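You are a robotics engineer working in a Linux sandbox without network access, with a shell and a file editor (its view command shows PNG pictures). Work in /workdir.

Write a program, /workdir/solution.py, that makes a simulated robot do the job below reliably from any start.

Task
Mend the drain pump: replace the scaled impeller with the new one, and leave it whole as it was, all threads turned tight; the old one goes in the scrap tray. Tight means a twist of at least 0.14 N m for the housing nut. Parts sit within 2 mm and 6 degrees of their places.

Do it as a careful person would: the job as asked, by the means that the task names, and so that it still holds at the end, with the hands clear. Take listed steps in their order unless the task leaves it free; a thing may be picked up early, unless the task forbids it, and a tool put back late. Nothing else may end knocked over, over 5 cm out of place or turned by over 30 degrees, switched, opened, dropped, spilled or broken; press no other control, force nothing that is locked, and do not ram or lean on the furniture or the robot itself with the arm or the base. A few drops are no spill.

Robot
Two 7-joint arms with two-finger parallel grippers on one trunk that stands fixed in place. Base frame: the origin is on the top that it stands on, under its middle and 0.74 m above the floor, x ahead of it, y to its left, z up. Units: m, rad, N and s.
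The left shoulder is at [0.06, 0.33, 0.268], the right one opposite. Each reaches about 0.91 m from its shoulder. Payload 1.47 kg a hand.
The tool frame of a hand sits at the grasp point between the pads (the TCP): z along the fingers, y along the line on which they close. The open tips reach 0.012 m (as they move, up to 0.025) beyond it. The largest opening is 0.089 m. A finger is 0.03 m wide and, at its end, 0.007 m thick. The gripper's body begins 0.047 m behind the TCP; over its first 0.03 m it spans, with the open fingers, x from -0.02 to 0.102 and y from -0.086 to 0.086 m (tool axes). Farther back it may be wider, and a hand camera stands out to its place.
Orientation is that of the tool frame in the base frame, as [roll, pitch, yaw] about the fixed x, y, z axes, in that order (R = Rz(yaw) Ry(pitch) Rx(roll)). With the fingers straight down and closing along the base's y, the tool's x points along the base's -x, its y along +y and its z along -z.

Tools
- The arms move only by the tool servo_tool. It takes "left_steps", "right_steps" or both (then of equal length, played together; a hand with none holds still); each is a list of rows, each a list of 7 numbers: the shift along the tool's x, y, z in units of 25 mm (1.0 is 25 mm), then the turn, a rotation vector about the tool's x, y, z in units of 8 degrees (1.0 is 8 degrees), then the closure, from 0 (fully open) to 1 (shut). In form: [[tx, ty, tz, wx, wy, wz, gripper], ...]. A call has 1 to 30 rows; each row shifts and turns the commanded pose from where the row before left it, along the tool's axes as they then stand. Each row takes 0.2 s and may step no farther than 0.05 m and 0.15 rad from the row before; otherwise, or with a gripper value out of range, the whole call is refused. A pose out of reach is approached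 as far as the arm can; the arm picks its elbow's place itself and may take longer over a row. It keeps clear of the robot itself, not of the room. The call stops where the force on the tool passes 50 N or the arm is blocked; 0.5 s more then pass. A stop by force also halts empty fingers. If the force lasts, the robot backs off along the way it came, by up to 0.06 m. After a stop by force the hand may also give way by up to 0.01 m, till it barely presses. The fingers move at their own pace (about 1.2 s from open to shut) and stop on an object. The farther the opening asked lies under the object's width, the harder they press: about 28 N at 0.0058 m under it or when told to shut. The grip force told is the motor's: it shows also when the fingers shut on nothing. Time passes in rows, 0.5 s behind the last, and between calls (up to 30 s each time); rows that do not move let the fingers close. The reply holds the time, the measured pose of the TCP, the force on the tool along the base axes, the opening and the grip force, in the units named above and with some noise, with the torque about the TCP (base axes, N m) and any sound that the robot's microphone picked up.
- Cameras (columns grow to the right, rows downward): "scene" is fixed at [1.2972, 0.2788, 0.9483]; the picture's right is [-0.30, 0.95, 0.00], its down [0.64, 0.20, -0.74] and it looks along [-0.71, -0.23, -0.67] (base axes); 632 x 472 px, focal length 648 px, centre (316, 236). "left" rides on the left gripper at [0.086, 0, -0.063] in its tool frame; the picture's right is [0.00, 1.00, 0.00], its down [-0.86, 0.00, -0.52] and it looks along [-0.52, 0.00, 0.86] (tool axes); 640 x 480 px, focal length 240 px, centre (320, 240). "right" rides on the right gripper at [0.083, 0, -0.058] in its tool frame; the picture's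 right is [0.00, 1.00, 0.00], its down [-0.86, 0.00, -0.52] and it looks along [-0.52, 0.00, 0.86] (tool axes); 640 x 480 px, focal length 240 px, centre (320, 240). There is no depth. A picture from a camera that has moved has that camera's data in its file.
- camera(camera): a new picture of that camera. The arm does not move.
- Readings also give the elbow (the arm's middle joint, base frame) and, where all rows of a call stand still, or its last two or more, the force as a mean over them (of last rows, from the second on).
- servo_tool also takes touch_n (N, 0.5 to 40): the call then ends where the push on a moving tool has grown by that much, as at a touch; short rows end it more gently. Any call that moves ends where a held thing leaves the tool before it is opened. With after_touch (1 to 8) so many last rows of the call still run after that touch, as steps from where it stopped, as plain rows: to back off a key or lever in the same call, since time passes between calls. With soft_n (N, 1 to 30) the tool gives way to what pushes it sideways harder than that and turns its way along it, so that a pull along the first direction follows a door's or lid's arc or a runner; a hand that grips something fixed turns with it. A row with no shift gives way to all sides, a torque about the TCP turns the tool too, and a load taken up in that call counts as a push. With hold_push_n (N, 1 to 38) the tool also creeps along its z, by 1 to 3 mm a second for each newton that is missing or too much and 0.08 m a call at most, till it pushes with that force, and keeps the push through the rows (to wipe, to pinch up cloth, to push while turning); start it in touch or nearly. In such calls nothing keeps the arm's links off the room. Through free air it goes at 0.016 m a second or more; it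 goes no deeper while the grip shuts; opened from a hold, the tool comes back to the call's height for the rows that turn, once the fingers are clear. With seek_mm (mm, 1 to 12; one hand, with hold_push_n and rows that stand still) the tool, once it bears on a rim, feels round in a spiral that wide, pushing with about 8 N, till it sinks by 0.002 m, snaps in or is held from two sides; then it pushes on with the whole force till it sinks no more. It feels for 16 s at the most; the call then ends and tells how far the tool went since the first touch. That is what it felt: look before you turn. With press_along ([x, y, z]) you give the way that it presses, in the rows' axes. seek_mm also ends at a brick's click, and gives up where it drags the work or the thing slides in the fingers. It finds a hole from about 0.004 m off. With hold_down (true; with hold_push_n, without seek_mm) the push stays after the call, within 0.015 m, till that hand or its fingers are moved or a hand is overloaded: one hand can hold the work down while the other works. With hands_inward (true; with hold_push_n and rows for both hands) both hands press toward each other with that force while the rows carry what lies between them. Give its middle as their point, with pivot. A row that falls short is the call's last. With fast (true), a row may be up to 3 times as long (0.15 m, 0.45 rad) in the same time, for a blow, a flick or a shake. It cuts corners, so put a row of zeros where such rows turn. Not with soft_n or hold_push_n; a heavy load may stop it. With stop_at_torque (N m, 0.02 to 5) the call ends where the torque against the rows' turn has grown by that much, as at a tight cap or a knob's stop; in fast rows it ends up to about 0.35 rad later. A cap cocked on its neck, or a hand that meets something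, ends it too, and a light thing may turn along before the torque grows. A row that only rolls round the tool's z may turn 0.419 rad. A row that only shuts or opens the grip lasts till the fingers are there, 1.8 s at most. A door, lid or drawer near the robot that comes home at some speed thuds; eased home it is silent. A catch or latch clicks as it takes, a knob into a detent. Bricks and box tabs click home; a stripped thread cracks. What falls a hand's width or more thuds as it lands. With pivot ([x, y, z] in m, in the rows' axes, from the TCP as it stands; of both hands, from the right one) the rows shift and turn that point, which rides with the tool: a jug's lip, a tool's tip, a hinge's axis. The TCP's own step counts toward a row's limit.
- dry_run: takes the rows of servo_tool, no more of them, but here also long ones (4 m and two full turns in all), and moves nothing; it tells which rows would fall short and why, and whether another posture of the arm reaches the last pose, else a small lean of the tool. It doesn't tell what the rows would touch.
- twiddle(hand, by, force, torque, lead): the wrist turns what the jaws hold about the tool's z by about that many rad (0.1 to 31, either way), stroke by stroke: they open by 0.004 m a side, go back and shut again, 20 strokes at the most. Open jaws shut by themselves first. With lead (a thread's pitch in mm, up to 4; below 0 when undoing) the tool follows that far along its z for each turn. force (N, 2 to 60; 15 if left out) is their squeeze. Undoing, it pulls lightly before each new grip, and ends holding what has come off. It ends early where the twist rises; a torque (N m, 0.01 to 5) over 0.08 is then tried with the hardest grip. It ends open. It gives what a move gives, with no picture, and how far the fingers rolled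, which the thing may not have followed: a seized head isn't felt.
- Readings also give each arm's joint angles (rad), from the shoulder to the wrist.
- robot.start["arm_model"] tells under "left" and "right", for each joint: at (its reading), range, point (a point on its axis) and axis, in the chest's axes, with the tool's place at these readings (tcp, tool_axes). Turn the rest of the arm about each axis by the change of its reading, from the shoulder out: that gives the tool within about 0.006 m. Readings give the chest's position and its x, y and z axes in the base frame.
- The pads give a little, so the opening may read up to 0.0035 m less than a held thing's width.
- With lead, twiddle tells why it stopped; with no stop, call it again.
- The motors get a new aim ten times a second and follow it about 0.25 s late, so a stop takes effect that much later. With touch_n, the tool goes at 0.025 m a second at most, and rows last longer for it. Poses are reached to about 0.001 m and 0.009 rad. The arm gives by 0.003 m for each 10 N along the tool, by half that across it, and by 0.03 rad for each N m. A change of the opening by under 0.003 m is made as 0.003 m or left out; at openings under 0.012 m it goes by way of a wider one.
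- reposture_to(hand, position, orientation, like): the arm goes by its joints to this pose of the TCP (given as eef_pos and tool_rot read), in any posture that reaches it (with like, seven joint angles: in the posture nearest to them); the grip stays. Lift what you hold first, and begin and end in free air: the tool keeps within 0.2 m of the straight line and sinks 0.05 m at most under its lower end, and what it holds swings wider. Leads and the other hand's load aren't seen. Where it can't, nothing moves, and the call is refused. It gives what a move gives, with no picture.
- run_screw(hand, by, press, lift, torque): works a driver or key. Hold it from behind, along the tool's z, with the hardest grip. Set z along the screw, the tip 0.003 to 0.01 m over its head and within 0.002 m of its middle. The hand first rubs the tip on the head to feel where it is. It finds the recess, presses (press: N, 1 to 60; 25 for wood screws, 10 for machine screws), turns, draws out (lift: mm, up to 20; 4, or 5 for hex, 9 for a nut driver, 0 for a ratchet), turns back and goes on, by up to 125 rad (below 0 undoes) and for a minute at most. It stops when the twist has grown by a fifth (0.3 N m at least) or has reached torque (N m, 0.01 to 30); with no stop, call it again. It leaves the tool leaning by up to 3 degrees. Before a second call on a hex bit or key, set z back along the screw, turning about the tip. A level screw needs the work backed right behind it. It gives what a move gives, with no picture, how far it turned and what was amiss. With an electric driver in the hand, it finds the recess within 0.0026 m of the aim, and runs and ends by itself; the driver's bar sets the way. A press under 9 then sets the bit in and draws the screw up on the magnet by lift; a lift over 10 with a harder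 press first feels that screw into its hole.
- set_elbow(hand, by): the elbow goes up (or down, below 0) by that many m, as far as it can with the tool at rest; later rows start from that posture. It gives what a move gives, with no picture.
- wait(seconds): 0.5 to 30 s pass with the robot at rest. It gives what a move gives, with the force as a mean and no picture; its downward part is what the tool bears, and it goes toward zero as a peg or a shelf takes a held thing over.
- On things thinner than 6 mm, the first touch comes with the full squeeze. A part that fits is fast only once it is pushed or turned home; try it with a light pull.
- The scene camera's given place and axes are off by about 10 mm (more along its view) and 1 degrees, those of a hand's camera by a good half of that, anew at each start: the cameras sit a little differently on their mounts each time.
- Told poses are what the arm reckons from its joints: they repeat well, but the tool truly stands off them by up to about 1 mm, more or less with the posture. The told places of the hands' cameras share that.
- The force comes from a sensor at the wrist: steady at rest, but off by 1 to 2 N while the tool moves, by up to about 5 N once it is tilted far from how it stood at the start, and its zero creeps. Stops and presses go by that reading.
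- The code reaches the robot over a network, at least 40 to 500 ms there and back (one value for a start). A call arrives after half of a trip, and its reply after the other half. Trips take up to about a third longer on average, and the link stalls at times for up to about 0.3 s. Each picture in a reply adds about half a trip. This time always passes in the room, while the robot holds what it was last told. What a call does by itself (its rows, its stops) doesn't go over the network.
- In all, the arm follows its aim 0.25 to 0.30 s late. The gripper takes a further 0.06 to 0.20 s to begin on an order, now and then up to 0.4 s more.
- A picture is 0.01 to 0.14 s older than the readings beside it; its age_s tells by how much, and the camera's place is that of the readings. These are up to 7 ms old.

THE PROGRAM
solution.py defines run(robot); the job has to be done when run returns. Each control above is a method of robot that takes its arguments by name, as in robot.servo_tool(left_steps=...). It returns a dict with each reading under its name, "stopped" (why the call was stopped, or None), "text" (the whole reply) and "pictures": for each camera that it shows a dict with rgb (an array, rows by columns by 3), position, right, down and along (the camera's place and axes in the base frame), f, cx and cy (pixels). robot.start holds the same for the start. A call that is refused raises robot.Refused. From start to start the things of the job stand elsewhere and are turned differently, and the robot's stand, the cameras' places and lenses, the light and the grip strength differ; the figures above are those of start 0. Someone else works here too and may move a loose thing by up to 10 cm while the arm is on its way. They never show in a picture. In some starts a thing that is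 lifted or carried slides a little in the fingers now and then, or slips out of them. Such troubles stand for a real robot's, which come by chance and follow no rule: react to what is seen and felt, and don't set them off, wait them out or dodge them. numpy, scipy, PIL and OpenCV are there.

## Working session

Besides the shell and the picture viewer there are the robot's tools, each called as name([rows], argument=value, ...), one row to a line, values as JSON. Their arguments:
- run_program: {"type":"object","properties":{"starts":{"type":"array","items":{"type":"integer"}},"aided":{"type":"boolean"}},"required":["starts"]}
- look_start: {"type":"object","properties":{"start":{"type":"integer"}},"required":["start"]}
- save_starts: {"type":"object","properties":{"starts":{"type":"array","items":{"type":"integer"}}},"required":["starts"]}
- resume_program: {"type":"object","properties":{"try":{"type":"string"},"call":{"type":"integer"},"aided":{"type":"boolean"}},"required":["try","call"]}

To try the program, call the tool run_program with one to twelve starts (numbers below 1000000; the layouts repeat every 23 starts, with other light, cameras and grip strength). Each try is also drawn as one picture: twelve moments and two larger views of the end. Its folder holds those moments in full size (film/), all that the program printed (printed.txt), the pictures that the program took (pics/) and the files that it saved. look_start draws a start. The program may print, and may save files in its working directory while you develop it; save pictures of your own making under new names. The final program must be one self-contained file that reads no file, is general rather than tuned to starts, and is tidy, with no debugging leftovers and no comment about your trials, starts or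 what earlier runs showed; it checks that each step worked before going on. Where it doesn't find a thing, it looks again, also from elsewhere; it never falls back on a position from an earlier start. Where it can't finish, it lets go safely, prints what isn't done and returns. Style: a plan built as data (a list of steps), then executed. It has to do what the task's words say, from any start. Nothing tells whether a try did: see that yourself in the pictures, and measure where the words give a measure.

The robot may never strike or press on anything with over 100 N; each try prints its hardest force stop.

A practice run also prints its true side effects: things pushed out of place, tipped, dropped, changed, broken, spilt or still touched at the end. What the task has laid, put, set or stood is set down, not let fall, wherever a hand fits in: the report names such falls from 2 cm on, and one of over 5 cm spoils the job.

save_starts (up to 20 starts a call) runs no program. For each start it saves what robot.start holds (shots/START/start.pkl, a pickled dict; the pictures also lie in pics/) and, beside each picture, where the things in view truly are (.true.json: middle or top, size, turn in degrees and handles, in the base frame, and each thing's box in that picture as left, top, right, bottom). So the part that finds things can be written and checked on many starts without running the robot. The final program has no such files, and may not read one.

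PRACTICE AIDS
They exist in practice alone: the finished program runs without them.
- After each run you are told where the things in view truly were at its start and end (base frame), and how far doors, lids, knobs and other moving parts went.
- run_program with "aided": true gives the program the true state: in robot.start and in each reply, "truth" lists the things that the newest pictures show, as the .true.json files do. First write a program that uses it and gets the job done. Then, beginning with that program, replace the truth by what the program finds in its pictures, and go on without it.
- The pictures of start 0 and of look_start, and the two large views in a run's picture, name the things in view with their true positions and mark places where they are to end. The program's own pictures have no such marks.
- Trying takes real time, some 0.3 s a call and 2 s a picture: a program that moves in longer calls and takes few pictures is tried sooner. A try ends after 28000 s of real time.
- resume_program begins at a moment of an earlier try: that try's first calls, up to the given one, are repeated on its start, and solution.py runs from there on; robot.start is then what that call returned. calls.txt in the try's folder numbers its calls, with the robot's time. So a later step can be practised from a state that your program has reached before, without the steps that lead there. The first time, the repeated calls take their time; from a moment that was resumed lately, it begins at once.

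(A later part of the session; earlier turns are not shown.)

```bash
cd /workdir && ls -la . src scratch && cat src/a_parts.py && cat src/b_vision.py
```

```text
.:
total 48
drwxr-xr-x  9 agent agent 4096 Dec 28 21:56 .
drwxr-xr-x 22 root  root  4096 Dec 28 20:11 ..
drwxr-xr-x  2 agent agent 4096 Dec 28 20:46 __pycache__
-rw-r--r--  1 agent agent 4217 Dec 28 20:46 devlib.py
drwxr-xr-x  2 agent agent 4096 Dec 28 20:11 pics
drwxr-xr-x 38 agent agent 4096 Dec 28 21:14 runs
drwxr-xr-x  3 agent agent 4096 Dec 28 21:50 scratch
drwxr-xr-x 25 agent agent 4096 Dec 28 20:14 shots
-rw-r--r--  1 agent agent 1298 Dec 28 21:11 solution.py
drwxr-xr-x  2 agent agent 4096 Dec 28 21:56 src
drwxr-xr-x  3 agent agent 4096 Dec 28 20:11 start0

scratch:
total 16652
drwxr-xr-x 3 agent agent    4096 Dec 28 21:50 .
drwxr-xr-x 9 agent agent    4096 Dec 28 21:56 ..
drwxr-xr-x 2 agent agent    4096 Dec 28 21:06 __pycache__
-rw-r--r-- 1 agent agent    2206 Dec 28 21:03 ba0.py
-rw-r--r-- 1 agent agent    2034 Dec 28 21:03 ba1.py
-rw-r--r-- 1 agent agent 2737427 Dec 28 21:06 c.png
-rw-r--r-- 1 agent agent 1309707 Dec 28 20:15 c2.png
-rw-r--r-- 1 agent agent     425 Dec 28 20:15 crop.py
-rw-r--r-- 1 agent agent     935 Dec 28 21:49 data.py
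-rw-r--r-- 1 agent agent    2455 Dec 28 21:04 dims.py
-rw-r--r-- 1 agent agent     743 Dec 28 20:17 grid.py
-rw-r--r-- 1 agent agent     799 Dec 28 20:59 kin.py
-rw-r--r-- 1 agent agent 1259728 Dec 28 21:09 l0.png
-rw-r--r-- 1 agent agent 1267548 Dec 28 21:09 l1.png
-rw-r--r-- 1 agent agent 1329824 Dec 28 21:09 l2.png
-rw-r--r-- 1 agent agent 1333056 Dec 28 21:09 l3.png
-rw-r--r-- 1 agent agent     932 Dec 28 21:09 leaf.py
-rw-r--r-- 1 agent agent  643151 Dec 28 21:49 m0.png
-rw-r--r-- 1 agent agent  540143 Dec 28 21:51 m1.png
-rw-r--r-- 1 agent agent 3051722 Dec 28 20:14 m2.png
-rw-r--r-- 1 agent agent 1746603 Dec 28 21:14 m3.png
-rw-r--r-- 1 agent agent 1720479 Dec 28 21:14 m8.png
-rw-r--r-- 1 agent agent     921 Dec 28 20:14 mont.py
-rw-r--r-- 1 agent agent    1870 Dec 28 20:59 ov.py
-rw-r--r-- 1 agent agent    4396 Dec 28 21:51 sv.py
-rw-r--r-- 1 agent agent    2166 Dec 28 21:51 sv2.py
-rw-r--r-- 1 agent agent     451 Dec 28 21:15 t1.py
-rw-r--r-- 1 agent agent     369 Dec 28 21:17 t2.py
-rw-r--r-- 1 agent agent     740 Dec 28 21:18 t3.py
-rw-r--r-- 1 agent agent    1171 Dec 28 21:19 t4.py
-rw-r--r-- 1 agent agent     176 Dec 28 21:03 x0.npy

src:
total 44
drwxr-xr-x 2 agent agent  4096 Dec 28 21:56 .
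drwxr-xr-x 9 agent agent  4096 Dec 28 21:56 ..
-rw-r--r-- 1 agent agent  3371 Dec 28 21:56 a_parts.py
-rw-r--r-- 1 agent agent 11089 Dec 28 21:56 b_vision.py
-rw-r--r-- 1 agent agent 17644 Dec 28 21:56 c_motion.py
"""Mend the drain pump: swap its scaled impeller for the new one and scrap the old one.

Both hand cameras survey the table. The arm that stands better to the pump does the work;
the other one passes an impeller across where the first cannot reach. Lengths are in metres
and angles in radians, in the robot's base frame. The steps are listed in PLAN, at the end.
"""
from dataclasses import dataclass, field

import cv2
import numpy as np
from scipy import ndimage
from scipy.optimize import least_squares
from scipy.spatial.transform import Rotation

UP = np.array([0.0, 0.0, 1.0])


class Trouble(Exception):
    """A step did not work out; it may be tried again."""


# ---------------------------------------------------------------------------- the pump's parts

@dataclass(frozen=True)
class Kind:
    """The shape of a part that stands on its foot and is gripped by a round neck."""
    radius: float
    height: float
    neck: float       # diameter of the neck
    pinch: float      # height of the fingertips above the foot
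    opening: float    # opening of the jaws on their way down
    seat: float       # height of the foot in the assembled pump
    guide: float      # height of the tips of the studs or the shaft that lead it there


NUT = Kind(0.011, 0.029, 0.0215, 0.0205, 0.033, 0.065, 0.080)
HOUSING = Kind(0.076, 0.050, 0.0318, 0.031, 0.052, 0.060, 0.080)
IMPELLER = Kind(0.024, 0.026, 0.0148, 0.015, 0.030, 0.060, 0.076)

STUD_CIRCLE = 0.051
STUD_ANGLES = np.radians([180.0, 62.0, -62.0])    # from the outlet
PITCH = 0.001
THREAD_TURN = 12 * np.pi                          # from the thread's start to the seat
TIGHT = 0.14
TRAY_FLOOR = 0.004


@dataclass(eq=False)
class Thing:
    """Something on the table, with the upright cylinder that it fills."""
    name: str
    foot: np.ndarray
    radius: float
    height: float
    yaw: float = 0.0


@dataclass(eq=False)
class Part(Thing):
    """A thing that the job moves."""
    kind: Kind = None
    home: np.ndarray = None      # its foot in the assembled pump
    home_yaw: float = 0.0
    place: str = "pump"          # "pump", "table", "hand", "tray" or "lost"
    turned: float = 0.0          # how far a nut stands up its thread, from the seat


@dataclass
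class Posture:
    """A pose of the tool with the joint angles that give it."""
    point: np.ndarray
    axes: np.ndarray
    joints: np.ndarray


@dataclass
class Hold:
    """How a part sits in the jaws."""
    part: Part
    offset: np.ndarray           # its foot, in the tool frame
    yaw: float                   # its yaw less the tool's
    tilt: float                  # the tool's tilt at which it is upright
    marks: list = field(default_factory=list)


def wrap(angle, period=2 * np.pi):
    return (angle + period / 2) % period - period / 2


def heading(yaw):
    return np.stack([np.cos(yaw), np.sin(yaw), np.zeros_like(yaw)], -1)


def at_height(point, z):
    return np.array([point[0], point[1], z])


def apart(a, b):
    return float(np.hypot(a[0] - b[0], a[1] - b[1]))


def pointing_down(yaw, tilt=0.0):
    """Tool axes with the fingers down and the camera towards yaw; tilt raises the camera."""
    return Rotation.from_euler("ZYX", [yaw, -tilt, np.pi]).as_matrix()


def yaw_of(axes):
    return float(np.arctan2(axes[1, 0], axes[0, 0]))


def tilt_of(axes):
    return float(np.arcsin(axes[2, 0]))


# ---------------------------------------------------------------------------- pictures

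CELL = 0.004
GRID = np.stack(np.meshgrid(np.arange(-0.5, 1.0, CELL), np.arange(-1.0, 1.0, CELL), [0.0],
                            indexing="ij"), -1)[:, :, 0]
UNDER_ROBOT = np.mgrid[0:0.2:0.01, -0.45:0.45:0.01, 0:1].reshape(3, -1).T
LEAFLET_WIDTH, LEAFLET_DEPTH, LEAFLET_HEIGHT = 0.42, 0.193, 0.265
LEAFLET_LEAN = np.radians(30)


def blur(image, sigma):
    return cv2.GaussianBlur(np.asarray(image, np.float32), (0, 0), sigma)


def ramp(value, zero, one):
    return np.clip((value - zero) / (one - zero), 0, 1)


def disc(outer, inner=-1.0):
    size = int(np.ceil(outer))
    distance = np.hypot(*np.mgrid[-size:size + 1, -size:size + 1])
    return ((distance <= outer) & (distance > inner)).astype(np.float32)


def ring_mean(image, outer, inner=-1.0, cell=CELL):
    """The mean of a top-down image over a disc or ring round each of its cells."""
    kernel = disc(outer / cell, inner / cell)
    return cv2.filter2D(np.asarray(image, np.float32), -1, kernel / kernel.sum(),
                        borderType=cv2.BORDER_CONSTANT)


def opened(mask, radius):
    kernel = disc(radius).astype(np.uint8)
    return cv2.morphologyEx(mask.astype(np.uint8), cv2.MORPH_OPEN, kernel) > 0


def distance_map(point):
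    return np.hypot(GRID[..., 0] - point[0], GRID[..., 1] - point[1])


def peak(score, points=GRID):
    index = np.unravel_index(np.argmax(score), score.shape)
    return points[index].copy(), float(score[index])


def patch(centre, half, cell):
    """A level square of points round a centre."""
    steps = np.arange(-round(half / cell), round(half / cell) + 1) * cell
    return centre + np.stack(np.meshgrid(steps, steps, [0.0], indexing="ij"), -1)[:, :, 0]


class View:
    """A hand camera's picture, sorted by colour and tied to the base frame."""

    def __init__(self, picture, mount, ground=UNDER_ROBOT):
        left, _, right = np.linalg.svd([picture[axis] for axis in ("right", "down", "along")])
        self.told_axes = (left @ right).T
        self.told_eye = np.asarray(picture["position"], float)
        self.focal = picture["f"]
        self.middle = np.array([picture["cx"], picture["cy"]]) - 0.5
        self.mount = mount
        self.rgb = np.asarray(picture["rgb"], np.float32)
        self.sort_colours(ground)

    def sort_colours(self, ground):
        """Rate each pixel against the brown of the table, sampled at the ground points."""
        log = np.log(blur(self.rgb, 0.8) + 3)
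        sharp = log[..., 0] - log[..., 1], log[..., 1] - log[..., 2], log[..., 1]
        red, yellow, light = (blur(channel, 1.5) for channel in sharp)
        warm = (red > 0.1) & (red < 0.55) & (yellow > 0.06) & (yellow < 0.65)
        warm &= (red > 0.5 * yellow) & (red < 2 * yellow)
        bare = self.sample(opened(warm, 3), ground) > 0.99
        if bare.sum() > 30:
            usual = [np.median(self.sample(c, ground)[bare]) for c in (yellow - red, light)]
        else:
            usual = [np.median(c[warm]) if warm.any() else 0.0 for c in (yellow - red, light)]
        yellower, lighter = yellow - red - usual[0], light - usual[1]
        self.brown = warm & (yellower > -0.2) & (yellower / 0.2 + np.maximum(lighter, -0.1) / 0.9 < 0.9)
        self.floor = (yellow > 0.2) & (red > 0) & ~self.brown
        labels, _ = ndimage.label(opened(self.brown, 2))
        self.table = np.isin(labels, labels[opened(self.brown, 7)]) & (labels > 0)
        red, yellow, self.light = sharp[0], sharp[1], sharp[2] - usual[1]
        self.grey = ramp(red, 0.1, 0.03) * ramp(red, -0.3, -0.2) * ramp(yellow, 0.25, 0.15)
        self.pale = self.grey * ramp(self.light, 0.1, 0.5)
        self.red = ramp(red - yellow, 0.2, 0.4)
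        self.brass = ramp(yellow - red, 0.1, 0.3) * ramp(self.light, 0.0, 0.4)

    @property
    def eye(self):
        return self.told_eye + self.told_axes @ self.mount[:3]

    def project(self, points, mount=None):
        """Pixels of points; mount is the camera's shift and turn from where it is told to be."""
        mount = self.mount if mount is None else mount
        axes = self.told_axes @ Rotation.from_rotvec(mount[3:]).as_matrix()
        rays = (points - self.told_eye - self.told_axes @ mount[:3]) @ axes
        return rays[..., :2] / np.maximum(rays[..., 2:], 1e-3) * self.focal + self.middle

    def sample(self, image, points):
        """The image's values where it shows the points; zero outside it."""
        pixels = np.clip(self.project(points), -9, 2000).astype(np.float32)
        values = cv2.remap(np.asarray(image, np.float32), np.atleast_2d(pixels[..., 0]),
                           np.atleast_2d(pixels[..., 1]), cv2.INTER_LINEAR)
        return values.reshape(points.shape[:-1] + image.shape[2:])


# ---------------------------------------------------------------------------- finding things from afar

def map_table(views):
    """How many views show bare table at each cell of the grid."""
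    votes = sum(view.sample(view.table, GRID) for view in views)
    against = sum(view.sample(view.floor, GRID) for view in views)
    labels, _ = ndimage.label(opened((votes > 0.5) & (blur(votes, 2) > blur(against, 2)), 3))
    support = np.bincount(labels.ravel(), weights=(votes * (labels > 0)).ravel())
    return votes * (labels == np.argmax(support)) * (labels > 0)


def on_table(table):
    """The cells within the table's outline, whatever stands on them."""
    outline = np.zeros(table.shape, np.uint8)
    cells = cv2.findNonZero((table > 0).astype(np.uint8))
    if cells is not None:
        cv2.fillConvexPoly(outline, cv2.convexHull(cells), 1)
    return outline > 0


def spot_pump(views, table):
    """The pump shows as three brass blobs on a circle. Gives its middle, a nut's bearing, a score."""
    blobs = 0
    for view in views:
        brass = view.sample(view.brass, GRID + 0.088 * UP)
        blobs = blobs + np.clip(ring_mean(brass, 0.009) - ring_mean(brass, 0.03, 0.02), 0, 1)
    blobs = blur(blobs, 1.0)
    covered = on_table(table) & (ring_mean(table > 0, 0.04) < 0.3)
    best = None, 0.0, 0.0
    for bearing in np.radians(np.arange(0, 120, 4)):
        shifts = np.rint(STUD_CIRCLE / CELL * heading(bearing + np.radians([0, 120, 240]))).astype(int)
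        product = np.prod([np.roll(blobs, -shift[:2], (0, 1)) for shift in shifts], 0)
        middle, score = peak(np.cbrt(product) * covered)
        if score > best[2]:
            best = middle, bearing, score
    return best


def tray_score(views):
    return sum(ramp(ring_mean(view.sample(view.red, GRID + 0.018 * UP), 0.06), 0.3, 1.0) for view in views)


def impeller_score(views):
    """The new impeller shows as a pale disc with table all round it."""
    level = GRID + 0.008 * UP
    return sum(ring_mean(view.sample(view.pale, level), 0.019)
               * ramp(ring_mean(view.sample(view.brown, level), 0.046, 0.034), 0.6, 0.9) for view in views)


def spot_leaflet(table, pump):
    """The middle and yaw of the leaflet's front edge, from the gap that it leaves in the table."""
    bare = blur(table > 0, 1.5)
    along = np.linspace(-1, 1, 20) * (LEAFLET_WIDTH / 2 - 0.015)
    ends = np.array([-1, 1]) * (LEAFLET_WIDTH / 2 + 0.015)
    probes = [(u, v, -1 / 60) for u in along for v in (0.012, 0.06, 0.12)]
    probes += [(u, -0.012, 1 / 40) for u in along] + [(u, v, 1 / 12) for u in ends for v in (0.01, 0.03, 0.05)]
    u, v, weights = np.array(probes).T

    def score(poses):
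        x, y, yaw = poses.T[..., None]
        cos, sin = np.cos(yaw), np.sin(yaw)
        cells = [(x + cos * u - sin * v - GRID[0, 0, 0]) / CELL, (y + sin * u + cos * v - GRID[0, 0, 1]) / CELL]
        faces_pump = (pump[1] - y) * cos - (pump[0] - x) * sin < -0.05
        return ndimage.map_coordinates(bare, cells, order=1) @ weights * faces_pump[:, 0]

    borders = GRID[::3, ::3][np.abs(bare[::3, ::3] - 0.5) < 0.4]
    poses = np.array([(x, y, yaw) for x, y, _ in borders for yaw in np.radians(np.arange(0, 360, 6))])
    poses = poses[np.argsort(-score(poses))[:20]]
    for step in (0.008, 0.004, 0.002):
        poses = (poses[:, None] + np.mgrid[-2:3, -2:3, -2:3].reshape(3, -1).T * [step, step, 4 * step]).reshape(-1, 3)
        poses = poses[np.argsort(-score(poses))[:4]]
    return poses[0] if score(poses[:1])[0] > 0.6 else None


# ---------------------------------------------------------------------------- measuring from close by

def nut_top(view, near, reach):
    """The middle of the dark bore in a nut's bright top, within reach of a point at that height."""
    cell = 0.0004
    points = patch(near, reach + 0.012, cell)
    light = view.sample(view.light, points)
    contrast = ring_mean(light, 0.0085, 0.0045, cell) - ring_mean(light, 0.0022, cell=cell)
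    bright = ring_mean(ramp(light, 0.0, 0.3) * (1 - view.sample(view.grey * ramp(view.light, 9, 8), points) * 0),
                       0.0085, 0.0045, cell)
    yellow = ramp(ring_mean(view.sample(view.brass, points), 0.011, 0.004, cell), 0.0, 0.15)
    within = np.linalg.norm(points - near, axis=-1) < reach
    middle, score = peak(contrast * ramp(bright, 0.7, 0.95) * (0.3 + 0.7 * yellow) * within, points)
    if score < 0.12:
        return None
    for _ in range(3):
        points = patch(middle, 0.005, 0.0002)
        radius = np.linalg.norm(points - middle, axis=-1)
        value = view.sample(view.rgb[..., :2].mean(-1), points)
        rim, bore = np.median(value[(radius > 0.004) & (radius < 0.005)]), value[radius < 0.0015].mean()
        weight = ramp((rim - value) / max(rim - bore, 1.0), 0.3, 0.7) * (radius < 0.0048)
        if not weight.any():
            return None
        middle = np.tensordot(weight, points, 2) / weight.sum()
    return middle


def nut_tops(middle, yaw):
    return at_height(middle, NUT.seat + NUT.height) + STUD_CIRCLE * heading(yaw + STUD_ANGLES)


def calibrate(views, middle, yaw, doubt):
    """Fit the camera's mount, and the pump's middle and outlet yaw, to the nuts in the views.

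    doubt is how far the given middle may be off. Gives the three, and the misfit in pixels.
    """
    sightings = []
    for view in views:
        tops = [nut_top(view, top, 0.03) for top in nut_tops(middle, yaw)]
        sightings += [(view, index, view.project(top)) for index, top in enumerate(tops) if top is not None]
    if len(sightings) < 5:
        return None

    def misfit(guess, turn):
        tops = np.roll(nut_tops(guess[6:8], guess[8]), turn, 0)
        seen = [view.project(tops[index], guess[:6]) - pixel for view, index, pixel in sightings]
        return np.concatenate(seen + [guess[:3] * 20, guess[3:6] * 15, (guess[6:8] - middle[:2]) * 0.2 / doubt])

    fits = []
    for turn in range(3):
        start = np.r_[np.zeros(6), middle[:2], yaw + turn * 2 * np.pi / 3]
        fits.append(least_squares(misfit, start, args=(turn,), loss="soft_l1", f_scale=0.5, x_scale=1e-3))
    best = min(fits, key=lambda fit: fit.cost)
    error = np.percentile(np.abs(best.fun[:2 * len(sightings)]), 75)
    return best.x[:6], at_height(best.x[6:8], 0.0), best.x[8], error
```

```bash
cd /workdir && cat src/c_motion.py && cat scratch/data.py && cat devlib.py && nproc && free -g
```

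```text
# ---------------------------------------------------------------------------- keeping clear

POLE = np.array([(-0.012 - 0.26 * (z - 0.1), 0.0, z, 0.028) for z in np.arange(0.12, 0.9, 0.025)]
                + [(x, 0.0, 0.112, 0.03) for x in np.arange(-0.07, 0.04, 0.021)])
POLE_FOOT = Thing("pole", np.zeros(3), 0.052, 0.09)
BASE_RADIUS, BASE_HEIGHT = 0.066, 0.32
FINGERTIP = 0.025             # beyond the TCP, with the jaws nearly shut
WIDEST = 0.0888
UNKNOWN_HEIGHT = 0.29         # what may stand on the table before it has been surveyed


def cylinder_gap(centres, thing):
    out = np.linalg.norm(centres[..., :2] - thing.foot[:2], axis=-1) - thing.radius
    over = centres[..., 2] - thing.foot[2] - thing.height
    return np.hypot(np.maximum(out, 0), np.maximum(over, 0)) + np.minimum(np.maximum(out, over), 0)


def leaflet_gap(centres, leaflet):
    """Distance from the wedge that the leaflet and its stand fill, less a margin."""
    x, y, yaw = leaflet
    relative = centres - (x, y, 0.0)
    along, behind, z = relative @ heading(yaw), relative @ heading(yaw + np.pi / 2), relative[..., 2]
    slope = LEAFLET_DEPTH / LEAFLET_HEIGHT - np.tan(LEAFLET_LEAN)
    profile = np.max([z * np.sin(LEAFLET_LEAN) - behind * np.cos(LEAFLET_LEAN),
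                      (behind - LEAFLET_DEPTH + slope * z) / np.hypot(1, slope), z - LEAFLET_HEIGHT], 0)
    beside = np.abs(along) - LEAFLET_WIDTH / 2
    return np.where((profile > 0) & (beside > 0), np.hypot(profile, beside), np.maximum(profile, beside)) - 0.015


def hand_balls(opening, kind):
    """Balls (x, y, z, radius; tool frame) that cover the wrist, the hand and the part it holds."""
    jaw = opening / 2
    balls = [(0, 0, -0.21, 0.055), (0, 0, -0.16, 0.052), (0, 0, -0.1, 0.05), (0.072, 0, -0.078, 0.036)]
    for side in (-1, 1):
        balls += [(0, side * (0.03 + 0.46 * jaw), -0.085, 0.036), (0, side * (jaw + 0.016), -0.035, 0.022),
                  (0, side * (jaw + 0.006), -0.006, 0.017),
                  (0.008, side * (jaw + 0.003), 0.017, 0.008), (-0.008, side * (jaw + 0.003), 0.017, 0.008)]
    if kind:
        size = min(kind.radius, 0.018)
        around = (kind.radius - size) * heading(np.arange(12) * np.pi / 6)
        balls += [(x, y, FINGERTIP + kind.pinch - size + 0.002, size) for x, y, _ in around]
    return np.array(balls, float)


class Room:
    """What is known to stand round the arms."""

    def __init__(self):
        self.arms = []
        self.table = None
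        self.leaflet = None
        self.pump = None
        self.tray = None
        self.parts = []

    def things(self):
        loose = [part for part in self.parts if part.place == "table"]
        return [thing for thing in [self.pump, self.tray] + loose if thing is not None]

    def gaps(self, arm, joints, opening, ignore=()):
        """For each set of joint angles, the least gap between the arm and anything else."""
        centres, radii = arm.balls(joints, opening)
        hand = slice(arm.LINK_BALLS, None)
        other = next(each for each in self.arms if each is not arm)
        other_centres, other_radii = other.balls(other.joints[None], other.opening)
        balls = np.vstack([POLE, np.c_[other_centres[0], other_radii]])
        between = np.linalg.norm(centres[:, :, None] - balls[:, :3], axis=-1) - balls[:, 3]
        gaps = [between.min(-1)]
        gaps += [cylinder_gap(centres, thing) for thing in [POLE_FOOT, other.base] + self.things()
                 if thing not in ignore]
        if self.leaflet is not None:
            gaps.append(leaflet_gap(centres, self.leaflet))
        gaps = np.min(gaps, 0) - radii
        own = cylinder_gap(centres[:, hand], arm.base) - radii[hand]
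        if self.table is None:
            own = np.minimum(own, centres[:, hand, 2] - radii[hand] - UNKNOWN_HEIGHT)
        return np.minimum(gaps.min(1), own.min(1))


# ---------------------------------------------------------------------------- the arms

SWIVELS = (0.0, -0.5, 0.5, -1.0)      # settings of the third joint, which swings the elbow aside
YAWS = np.radians(np.arange(0, 360, 15))
TRAVEL_HEIGHTS = np.arange(0.10, 0.43, 0.02)
ROLL_ROW = 0.41


class Link:
    """The robot, with its latest readings."""

    def __init__(self, robot):
        self.robot = robot
        self.readings = robot.start

    def call(self, tool, **arguments):
        try:
            reply = getattr(self.robot, tool)(**arguments)
        except self.robot.Refused as refusal:
            raise Trouble(f"{tool} was refused: {refusal}") from None
        if "left_eef_pos" in reply:
            self.readings = reply
        return reply


class Arm:
    """One arm: its readings, its kinematics and its moves."""
    LINK_BALLS = 10

    def __init__(self, name, link, room):
        self.name, self.link, self.room = name, link, room
        start = link.robot.start
        model, chest = start["arm_model"][name], np.array(start["chest position"])
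        self.zero = np.array(model["at"])
        self.limits = np.array(model["range"]).T
        self.pivots = np.array(model["point"]) + chest
        self.hinges = np.array(model["axis"]) / np.linalg.norm(model["axis"], axis=1, keepdims=True)
        self.zero_pose = np.array(model["tcp"]) + chest, np.array(model["tool_axes"]).T
        self.side = np.sign(self.hinges[0, 2])
        self.base = Thing(name + " base", at_height(self.pivots[0], 0.0), BASE_RADIUS, BASE_HEIGHT)
        self.mount = np.zeros(6)
        self.opening = WIDEST
        self.hold = None
        self.parked = False

    def reading(self, key):
        return np.array(self.link.readings[f"{self.name}_{key}"], float)

    @property
    def point(self):
        return self.reading("eef_pos")

    @property
    def axes(self):
        return Rotation.from_euler("xyz", self.reading("tool_rot")).as_matrix()

    @property
    def joints(self):
        return self.reading("joint angles")

    @property
    def force(self):
        return self.reading("contact_force")

    @property
    def twist(self):
        return float(self.reading("torque")[2])

    def grips(self, kind):
        return abs(self.reading("gripper_width") - kind.neck) < 0.003

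    # kinematics

    def forward(self, joints):
        """The joints' pivots and hinges and the tool's point and axes, for rows of joint angles."""
        turn, shift = np.tile(np.eye(3), (len(joints), 1, 1)), np.zeros((len(joints), 3))
        pivots, hinges = [], []
        for pivot, hinge, angle in zip(self.pivots, self.hinges, (joints - self.zero).T):
            pivots.append(turn @ pivot + shift)
            hinges.append(turn @ hinge)
            turn = turn @ Rotation.from_rotvec(angle[:, None] * hinge).as_matrix()
            shift = pivots[-1] - turn @ pivot
        return np.stack(pivots, 1), np.stack(hinges, 1), turn @ self.zero_pose[0] + shift, turn @ self.zero_pose[1]

    def inverse(self, points, axes, seeds):
        """Joint angles for tool poses, with the seeds' third joint kept, and which poses they reach."""
        joints, free = np.array(seeds, float), [0, 1, 3, 4, 5, 6]
        for _ in range(25):
            pivots, hinges, tool, tool_axes = self.forward(joints)
            error = np.c_[points - tool, 0.3 * Rotation.from_matrix(axes @ tool_axes.swapaxes(1, 2)).as_rotvec()]
            if np.abs(error).max() < 1e-4:
                break
            rates = np.concatenate([np.cross(hinges, tool[:, None] - pivots), 0.3 * hinges], 2)[:, free]
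            step = np.linalg.solve(rates @ rates.swapaxes(1, 2) + 1e-4 * np.eye(6), rates @ error[..., None])[..., 0]
            joints[:, free] += step / np.maximum(1, np.abs(step).max(1, keepdims=True) / 0.4)
        joints[:, 6] = wrap(joints[:, 6])
        inside = ((joints > self.limits[0] + 0.1) & (joints < self.limits[1] - 0.1)).all(1)
        return joints, inside & (np.abs(error).max(1) < 1e-3) & (joints[:, 3] > 0.6)

    def seeds(self, points, axes, swivel):
        bearing = np.arctan2(*(points - self.base.foot).T[1::-1])
        seeds = np.tile([0.0, 0.0, swivel, 2.0, 0.0, 1.2, 0.0], (len(points), 1))
        seeds[:, 0] = self.side * bearing - 0.8 * swivel
        seeds[:, 6] = self.side * wrap(bearing - np.arctan2(axes[:, 1, 0], axes[:, 0, 0]))
        return seeds

    def balls(self, joints, opening):
        """Centres and radii of balls that cover the links, and then the hand."""
        pivots, hinges, tool, axes = self.forward(joints)
        shoulder, elbow, wrist = pivots[:, 1], pivots[:, 3], pivots[:, 5]
        links = [shoulder + 0.085 * self.side * hinges[:, 1], elbow - 0.06 * self.side * hinges[:, 3]]
        links += [shoulder + share * (elbow - shoulder) for share in (0.35, 0.7, 1.0)]
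        links += [wrist - back * hinges[:, 4] * self.side for back in (0.34, 0.27, 0.2, 0.13, 0.065)]
        hand = hand_balls(opening, self.hold and self.hold.part.kind)
        centres = [np.stack(links + [wrist], 1), tool[:, None] + hand[:, :3] @ axes.swapaxes(1, 2)]
        return np.concatenate(centres, 1), np.r_[[0.052] * (self.LINK_BALLS + 1), hand[:, 3]]

    def postures(self, poses, opening, ignore=(), rises=(0.03, 0.06, 0.1), least=0.004):
        """The postures, best first, that take one of the tool poses and can rise straight from it."""
        points, axes = (np.array(column) for column in zip(*poses))
        seeds = np.vstack([self.seeds(points, axes, swivel) for swivel in SWIVELS])
        points, axes = np.tile(points, (len(SWIVELS), 1)), np.tile(axes, (len(SWIVELS), 1, 1))
        joints, good = self.inverse(points, axes, seeds)
        gaps = np.where(good, self.room.gaps(self, joints, opening, ignore), -1.0)
        for rise in rises:
            left = gaps > least
            if left.any():
                above, good = self.inverse(points[left] + rise * UP, axes[left], joints[left])
                gaps[left] = np.minimum(gaps[left], np.where(good, self.room.gaps(self, above, opening, ignore), -1.0))
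        cost = 3 * ramp(gaps, 0.03, 0.0) + 0.6 * np.abs(joints[:, 2]) + 4 * np.abs(axes[:, 2, 0])
        cost += 0.1 * joints[:, 6] ** 2 + 0.1 * np.abs(joints[:, 6] - self.joints[6])
        return [Posture(points[i], axes[i], joints[i]) for i in np.argsort(cost) if gaps[i] > least]

    def turning_room(self, point):
        """The upright posture at a nut that leaves most room to roll, and how far it may each way."""
        rolls = np.arange(-2.8, 2.81, 0.1)
        best, best_worth = (None, 0.0), 0.0
        for swivel in SWIVELS:
            points = point + np.array([0.0, 0.035, 0.07])[:, None] * UP
            axes = np.tile(pointing_down(np.arctan2(*(point - self.base.foot)[1::-1])), (3, 1, 1))
            joints, good = self.inverse(points, axes, self.seeds(points, axes, swivel))
            rolled = np.repeat(joints[:, None], len(rolls), 1)
            rolled[..., 6] = rolls
            gaps = self.room.gaps(self, rolled.reshape(-1, 7), NUT.opening, [self.room.pump]).reshape(3, -1).min(0)
            spare = ndimage.distance_transform_edt(np.r_[0, gaps > 0.002, 0])[1:-1] * 0.1 - 0.1
            worth = (np.minimum(spare, 1.6) - 0.02 * np.abs(rolls) - 0.2 * abs(swivel)) * good.all()
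            middle = np.argmax(worth)
            if worth[middle] > best_worth:
                yaw = yaw_of(self.forward(rolled[0, [middle]])[3][0])
                best = Posture(point, pointing_down(yaw), rolled[0, middle]), min(spare[middle], 1.6)
                best_worth = worth[middle]
        return best

    # moves

    def row(self, shift=(0, 0, 0), turn=(0, 0, 0)):
        closure = 1 - self.opening / WIDEST
        return [float(value) for value in (*np.divide(shift, 0.025), *np.degrees(turn) / 8, closure)]

    def line(self, shift, axes=None, pace=0.03):
        """Rows that shift the tool straight, by at most pace each, while it turns to the axes."""
        now = self.axes
        turn = np.zeros(3) if axes is None else Rotation.from_matrix(now.T @ axes).as_rotvec()
        count = int(max(np.linalg.norm(shift) / pace, np.linalg.norm(turn) / 0.14)) + 1
        stands = now @ Rotation.from_rotvec(np.arange(count)[:, None] * turn / count).as_matrix()
        return [self.row(shift @ stand / count, turn / count) for stand in stands]

    def roll(self, angle, pace=ROLL_ROW):
        """Rows that turn the downward tool about itself; angles above zero undo a nut."""
        count = int(abs(angle) / pace) + 1
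        return [self.row(turn=(0, 0, -angle / count))] * count

    def jaws(self, opening):
        self.opening = opening
        return [self.row()]

    def play(self, rows, **guards):
        """Run rows. True where a guard ended them; any other stop is trouble."""
        self.parked = False
        for first in range(0, len(rows), 30):
            reply = self.link.call("servo_tool", **{self.name + "_steps": rows[first:first + 30]}, **guards)
            self.check_hold()
            if reply["stopped"]:
                if guards:
                    return True
                raise Trouble(f"the {self.name} arm was {reply['stopped']}")
        return False

    def check_hold(self):
        if self.hold and self.reading("gripper_width") < self.hold.part.kind.neck - 0.006:
            part, self.hold = self.hold.part, None
            part.foot, part.place = at_height(self.point, 0.0), "lost"
            raise Trouble(f"the {part.name} slipped out of the fingers")

    def in_reach(self, rows):
        reply = self.link.call("dry_run", **{self.name + "_steps": rows})
        return "fall short" not in reply["text"]

    def shift(self, shift, pace=0.03, **guards):
        return self.play(self.line(shift, pace=pace) + [self.row()], **guards)

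    def move(self, point, axes=None, pace=0.03, **guards):
        return self.play(self.line(point - self.point, axes, pace) + [self.row()], **guards)

    def align(self, point, axes):
        """Go to a nearby pose in free air, and take out what the joints' friction leaves."""
        for _ in range(4):
            askew = Rotation.from_matrix(self.axes.T @ axes).magnitude()
            if apart(point, self.point) < 0.0004 and abs(point[2] - self.point[2]) < 0.001 and askew < 0.006:
                break
            self.move(point, axes, pace=0.02)

    def way_is_clear(self, stops):
        path = np.vstack([np.linspace(a, b, 16) for a, b in zip(stops, stops[1:])])
        gaps = self.room.gaps(self, path, self.opening)
        heights = self.forward(path)[2][:, 2]
        return (gaps.min() > max(0.001, min(0.012, gaps[0] - 0.002, gaps[-1] - 0.002))
                and heights.min() > min(heights[0], heights[-1]) - 0.035)

    def swing(self, goal):
        """Go to joint angles, in arcs that are short enough to stay near their chords."""
        start = self.joints
        self.parked = False
        count = int(abs(goal[0] + goal[2] - start[0] - start[2]) / 1.3) + 1
        for joints in np.linspace(start, goal, count + 1)[1:]:
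            _, _, point, axes = self.forward(joints[None])
            reply = self.link.call("reposture_to", hand=self.name, position=point[0].tolist(), like=joints.tolist(),
                                   orientation=Rotation.from_matrix(axes[0]).as_euler("xyz").tolist())
            self.check_hold()
            if reply["stopped"]:
                raise Trouble(f"the {self.name} arm was {reply['stopped']}")

    def travel(self, goal, rise=0.0):
        """Rise, swing over at the least clear height and come down to some way above a posture."""
        point, here = goal.point + rise * UP, self.point
        lowest = max(here[2], point[2])
        for detour in (None, (-0.5, 0.0, 2.0, 0.0, 1.64), (0.1, 0.0, 1.5, 0.0, 1.54)):
            for height in [lowest, *TRAVEL_HEIGHTS[TRAVEL_HEIGHTS > lowest]]:
                ends, good = self.inverse(np.array([at_height(here, height), at_height(point, height)]),
                                          np.array([self.axes, goal.axes]), [self.joints, goal.joints])
                middle = ends.mean(0)
                stops = [ends[0], ends[1]] if detour is None else [
                    ends[0], np.r_[middle[0] + 0.8 * middle[2], detour, middle[6]], ends[1]]
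                if good[1] and self.way_is_clear(stops):
                    if height > here[2] + 0.002:
                        self.move(at_height(here, height))
                    for stop in stops[1:]:
                        self.swing(stop)
                    self.move(point, goal.axes)
                    return
        raise Trouble(f"the {self.name} arm has no clear way")

    def raised(self, shoulder, bearing):
        """The posture with the upper arm upright, high over the table; bearing counts inwards."""
        joints = np.array([shoulder, 0.0, bearing - shoulder, 1.57, 0.0, 1.57, 0.0])
        _, _, point, axes = self.forward(joints[None])
        return Posture(point[0], axes[0], joints)

    def park(self):
        """Stand aside, with the shoulder's bulge turned away from the middle of the table."""
        if self.parked:
            return
        for shoulder in sorted((1.6, -2.0), key=lambda angle: abs(angle - self.joints[0])):
            try:
                self.travel(self.raised(shoulder, -1.1))
            except Trouble:
                continue
            self.parked = True
            return
        raise Trouble(f"the {self.name} arm cannot stand aside")

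    def look(self):
        picture = self.link.call("camera", camera=self.name)["pictures"][self.name]
        if self.room.table is None:
            return View(picture, self.mount)
        return View(picture, self.mount, GRID[::4, ::4][self.room.table[::4, ::4] > 1.5])


import sys,glob,pickle,os; sys.path.insert(0,'/workdir')
from devlib import *
def rundir(s): return [d for d in glob.glob(f'/workdir/runs/01[678]_start{s}')][0]
def survey(s):
    d=rundir(s); out=[]
    for f in sorted(glob.glob(d+'/left?.pkl')+glob.glob(d+'/right?.pkl')):
        o=pickle.load(open(f,'rb')); o['name']=os.path.basename(f)[:-4]; o['hand']=o['name'][:-1]; out.append(o)
    return out
def truth(s):
    T={}
    for o in survey(s)+[pickle.load(open(rundir(s)+'/start.pkl','rb'))]:
        for t in o['truth']:
            if 'centre' in t or 'top' in t:
                e=(tuple(t.get('centre') or t['top']),t['yaw'])
                if e not in T.setdefault(t['name'],[]): T[t['name']].append(e)
    return T
if __name__=='__main__':
    for s in range(23):
        T=truth(s); st=pickle.load(open(rundir(s)+'/start.pkl','rb'))
        print(s,'L',st['left_eef_pos'],'R',st['right_eef_pos'],'leaf',T.get('leaflet'))
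import numpy as np, pickle, cv2
from scipy.spatial.transform import Rotation as Rot
np.set_printoptions(precision=4,suppress=True,linewidth=200)
def rpy(r): return Rot.from_euler('xyz',r).as_matrix()
def down(yaw,tilt=0.):
    return Rot.from_euler('z',yaw).as_matrix()@Rot.from_euler('y',tilt).as_matrix()@np.diag([-1.,1,-1])
class Dev:
    def __init__(s,robot):
        s.r=robot; s.last=robot.start; s.grip={'left':0.,'right':0.}; s.n=0; s.log=[]
    def call(s,name,show=False,**k):
        o=getattr(s.r,name)(**k)
        if 'left_eef_pos' in o: s.last=o
        s.log.append((name,k,{a:b for a,b in o.items() if a!='pictures'}))
        if show: print('>>',name,{a:b for a,b in k.items() if 'steps' not in a},'\n',o['text'],'\npics',list(o.get('pictures',{})))
        return o
    def pose(s,h): return np.array(s.last[h+'_eef_pos']),rpy(s.last[h+'_tool_rot'])
    def rows(s,p0,R0,p1,R1,g,step=0.03,ang=0.14,n=None):
        rv=Rot.from_matrix(R0.T@R1).as_rotvec(); d=np.array(p1)-p0
        if n is None: n=max(1,int(np.ceil(max(np.linalg.norm(d)/step,np.linalg.norm(rv)/ang))))
        out=[];R=R0
        for i in range(n):
            out.append([*map(float,R.T@d/n/0.025),*map(float,np.degrees(rv/n)/8),float(g)])
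            R=R@Rot.from_rotvec(rv/n).as_matrix()
        return out
    def go(s,h,p,R=None,g=None,step=0.03,show=False,**k):
        p0,R0=s.pose(h)
        if R is None: R=R0
        if g is not None: s.grip[h]=g
        rows=s.rows(p0,R0,p,R,s.grip[h],step)
        for i in range(0,len(rows),30):
            o=s.call('servo_tool',show,**{h+'_steps':rows[i:i+30]},**k)
            if o['stopped']: break
        s.st(h,'go %s'%np.round(p,4),o)
        return o
    def st(s,h,tag,o=None):
        o=o or s.last
        print(tag,'| t',o['time_s'],'p',o[h+'_eef_pos'],'r',o[h+'_tool_rot'],'F',o[h+'_contact_force'],'T',o[h+'_torque'],'w',o[h+'_gripper_width'],o[h+'_finger_force'],'q',o[h+'_joint angles'],o['stopped'] or '')
    def close(s,h,g):
        s.grip[h]=g
        o=s.call('servo_tool',**{h+'_steps':[[0,0,0,0,0,0,g]]}); s.st(h,'grip %.3f'%g,o); return o
    def pic(s,cam,name):
        o=s.call('camera',camera=cam)
        p=o['pictures'][cam]
        pickle.dump({'pic':p,'state':{a:b for a,b in s.last.items() if a!='pictures'},'truth':o.get('truth')},open(f'{name}.pkl','wb'))
        cv2.imwrite(f'{name}.png',p['rgb'][:,:,::-1])
        return o

class Hand:
    """tracked commanded pose"""
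    def __init__(s,d,h,g=0.):
        s.d=d; s.h=h; s.sync(); s.g=g
    def sync(s): s.p,s.R=s.d.pose(s.h)
    @property
    def F(s): return np.array(s.d.last[s.h+'_contact_force'])
    @property
    def T(s): return np.array(s.d.last[s.h+'_torque'])
    @property
    def pos(s): return s.d.pose(s.h)[0]
    def rows(s,p=None,R=None,g=None,n=None,step=0.03):
        p=s.p if p is None else np.array(p,float); R=s.R if R is None else R
        if g is not None: s.g=g
        r=s.d.rows(s.p,s.R,p,R,s.g,n=n,step=step); s.p,s.R=p,R; return r
    def err(s,tag):
        p,R=s.d.pose(s.h); o=s.d.last; h=s.h
        ex={k:v for k,v in o.items() if not k.startswith(('left_','right_','chest','right joints','left joints')) and k not in('text','truth','pictures','time_s','stopped')}
        print(tag,'t',o['time_s'],'p',np.round(p*1e3,1),'e',np.round((p-s.p)*1e3,1),np.round(Rot.from_matrix(R@s.R.T).as_rotvec()*1e3,0),'F',o[h+'_contact_force'],'T',o[h+'_torque'],'w',o[h+'_gripper_width'],o[h+'_finger_force'],(o['stopped'] or '')[:75][25:],{k:v for k,v in ex.items() if not k.startswith('stop')} or '')
    def send(s,r,tag=None,**k):
        for i in range(0,len(r),30):
            o=s.d.call('servo_tool',**{s.h+'_steps':r[i:i+30]},**k)
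            if o['stopped']: break
        if tag: s.err(tag)
        if o['stopped'] or 'hold_push_n' in k: s.sync()
        return o
    def go(s,p=None,R=None,g=None,tag=None,n=None,step=0.03,**k): return s.send(s.rows(p,R,g,n,step),tag,**k)
    def truth(s,name,cam=None,save='tmp'):
        t=[t for t in s.d.pic(cam or s.h,save)['truth'] if name in t['name'] and 'centre' in t]
        print('   truth',[(a['name'][:7],a['centre'],a['yaw'],a['tilt']) for a in t]); return t
def yaw_of(R): return np.arctan2(-R[1,0],-R[0,0])
2
               total        used        free      shared  buff/cache   available
Mem:               3           0           3           0           0           3
Swap:              0           0           0
```

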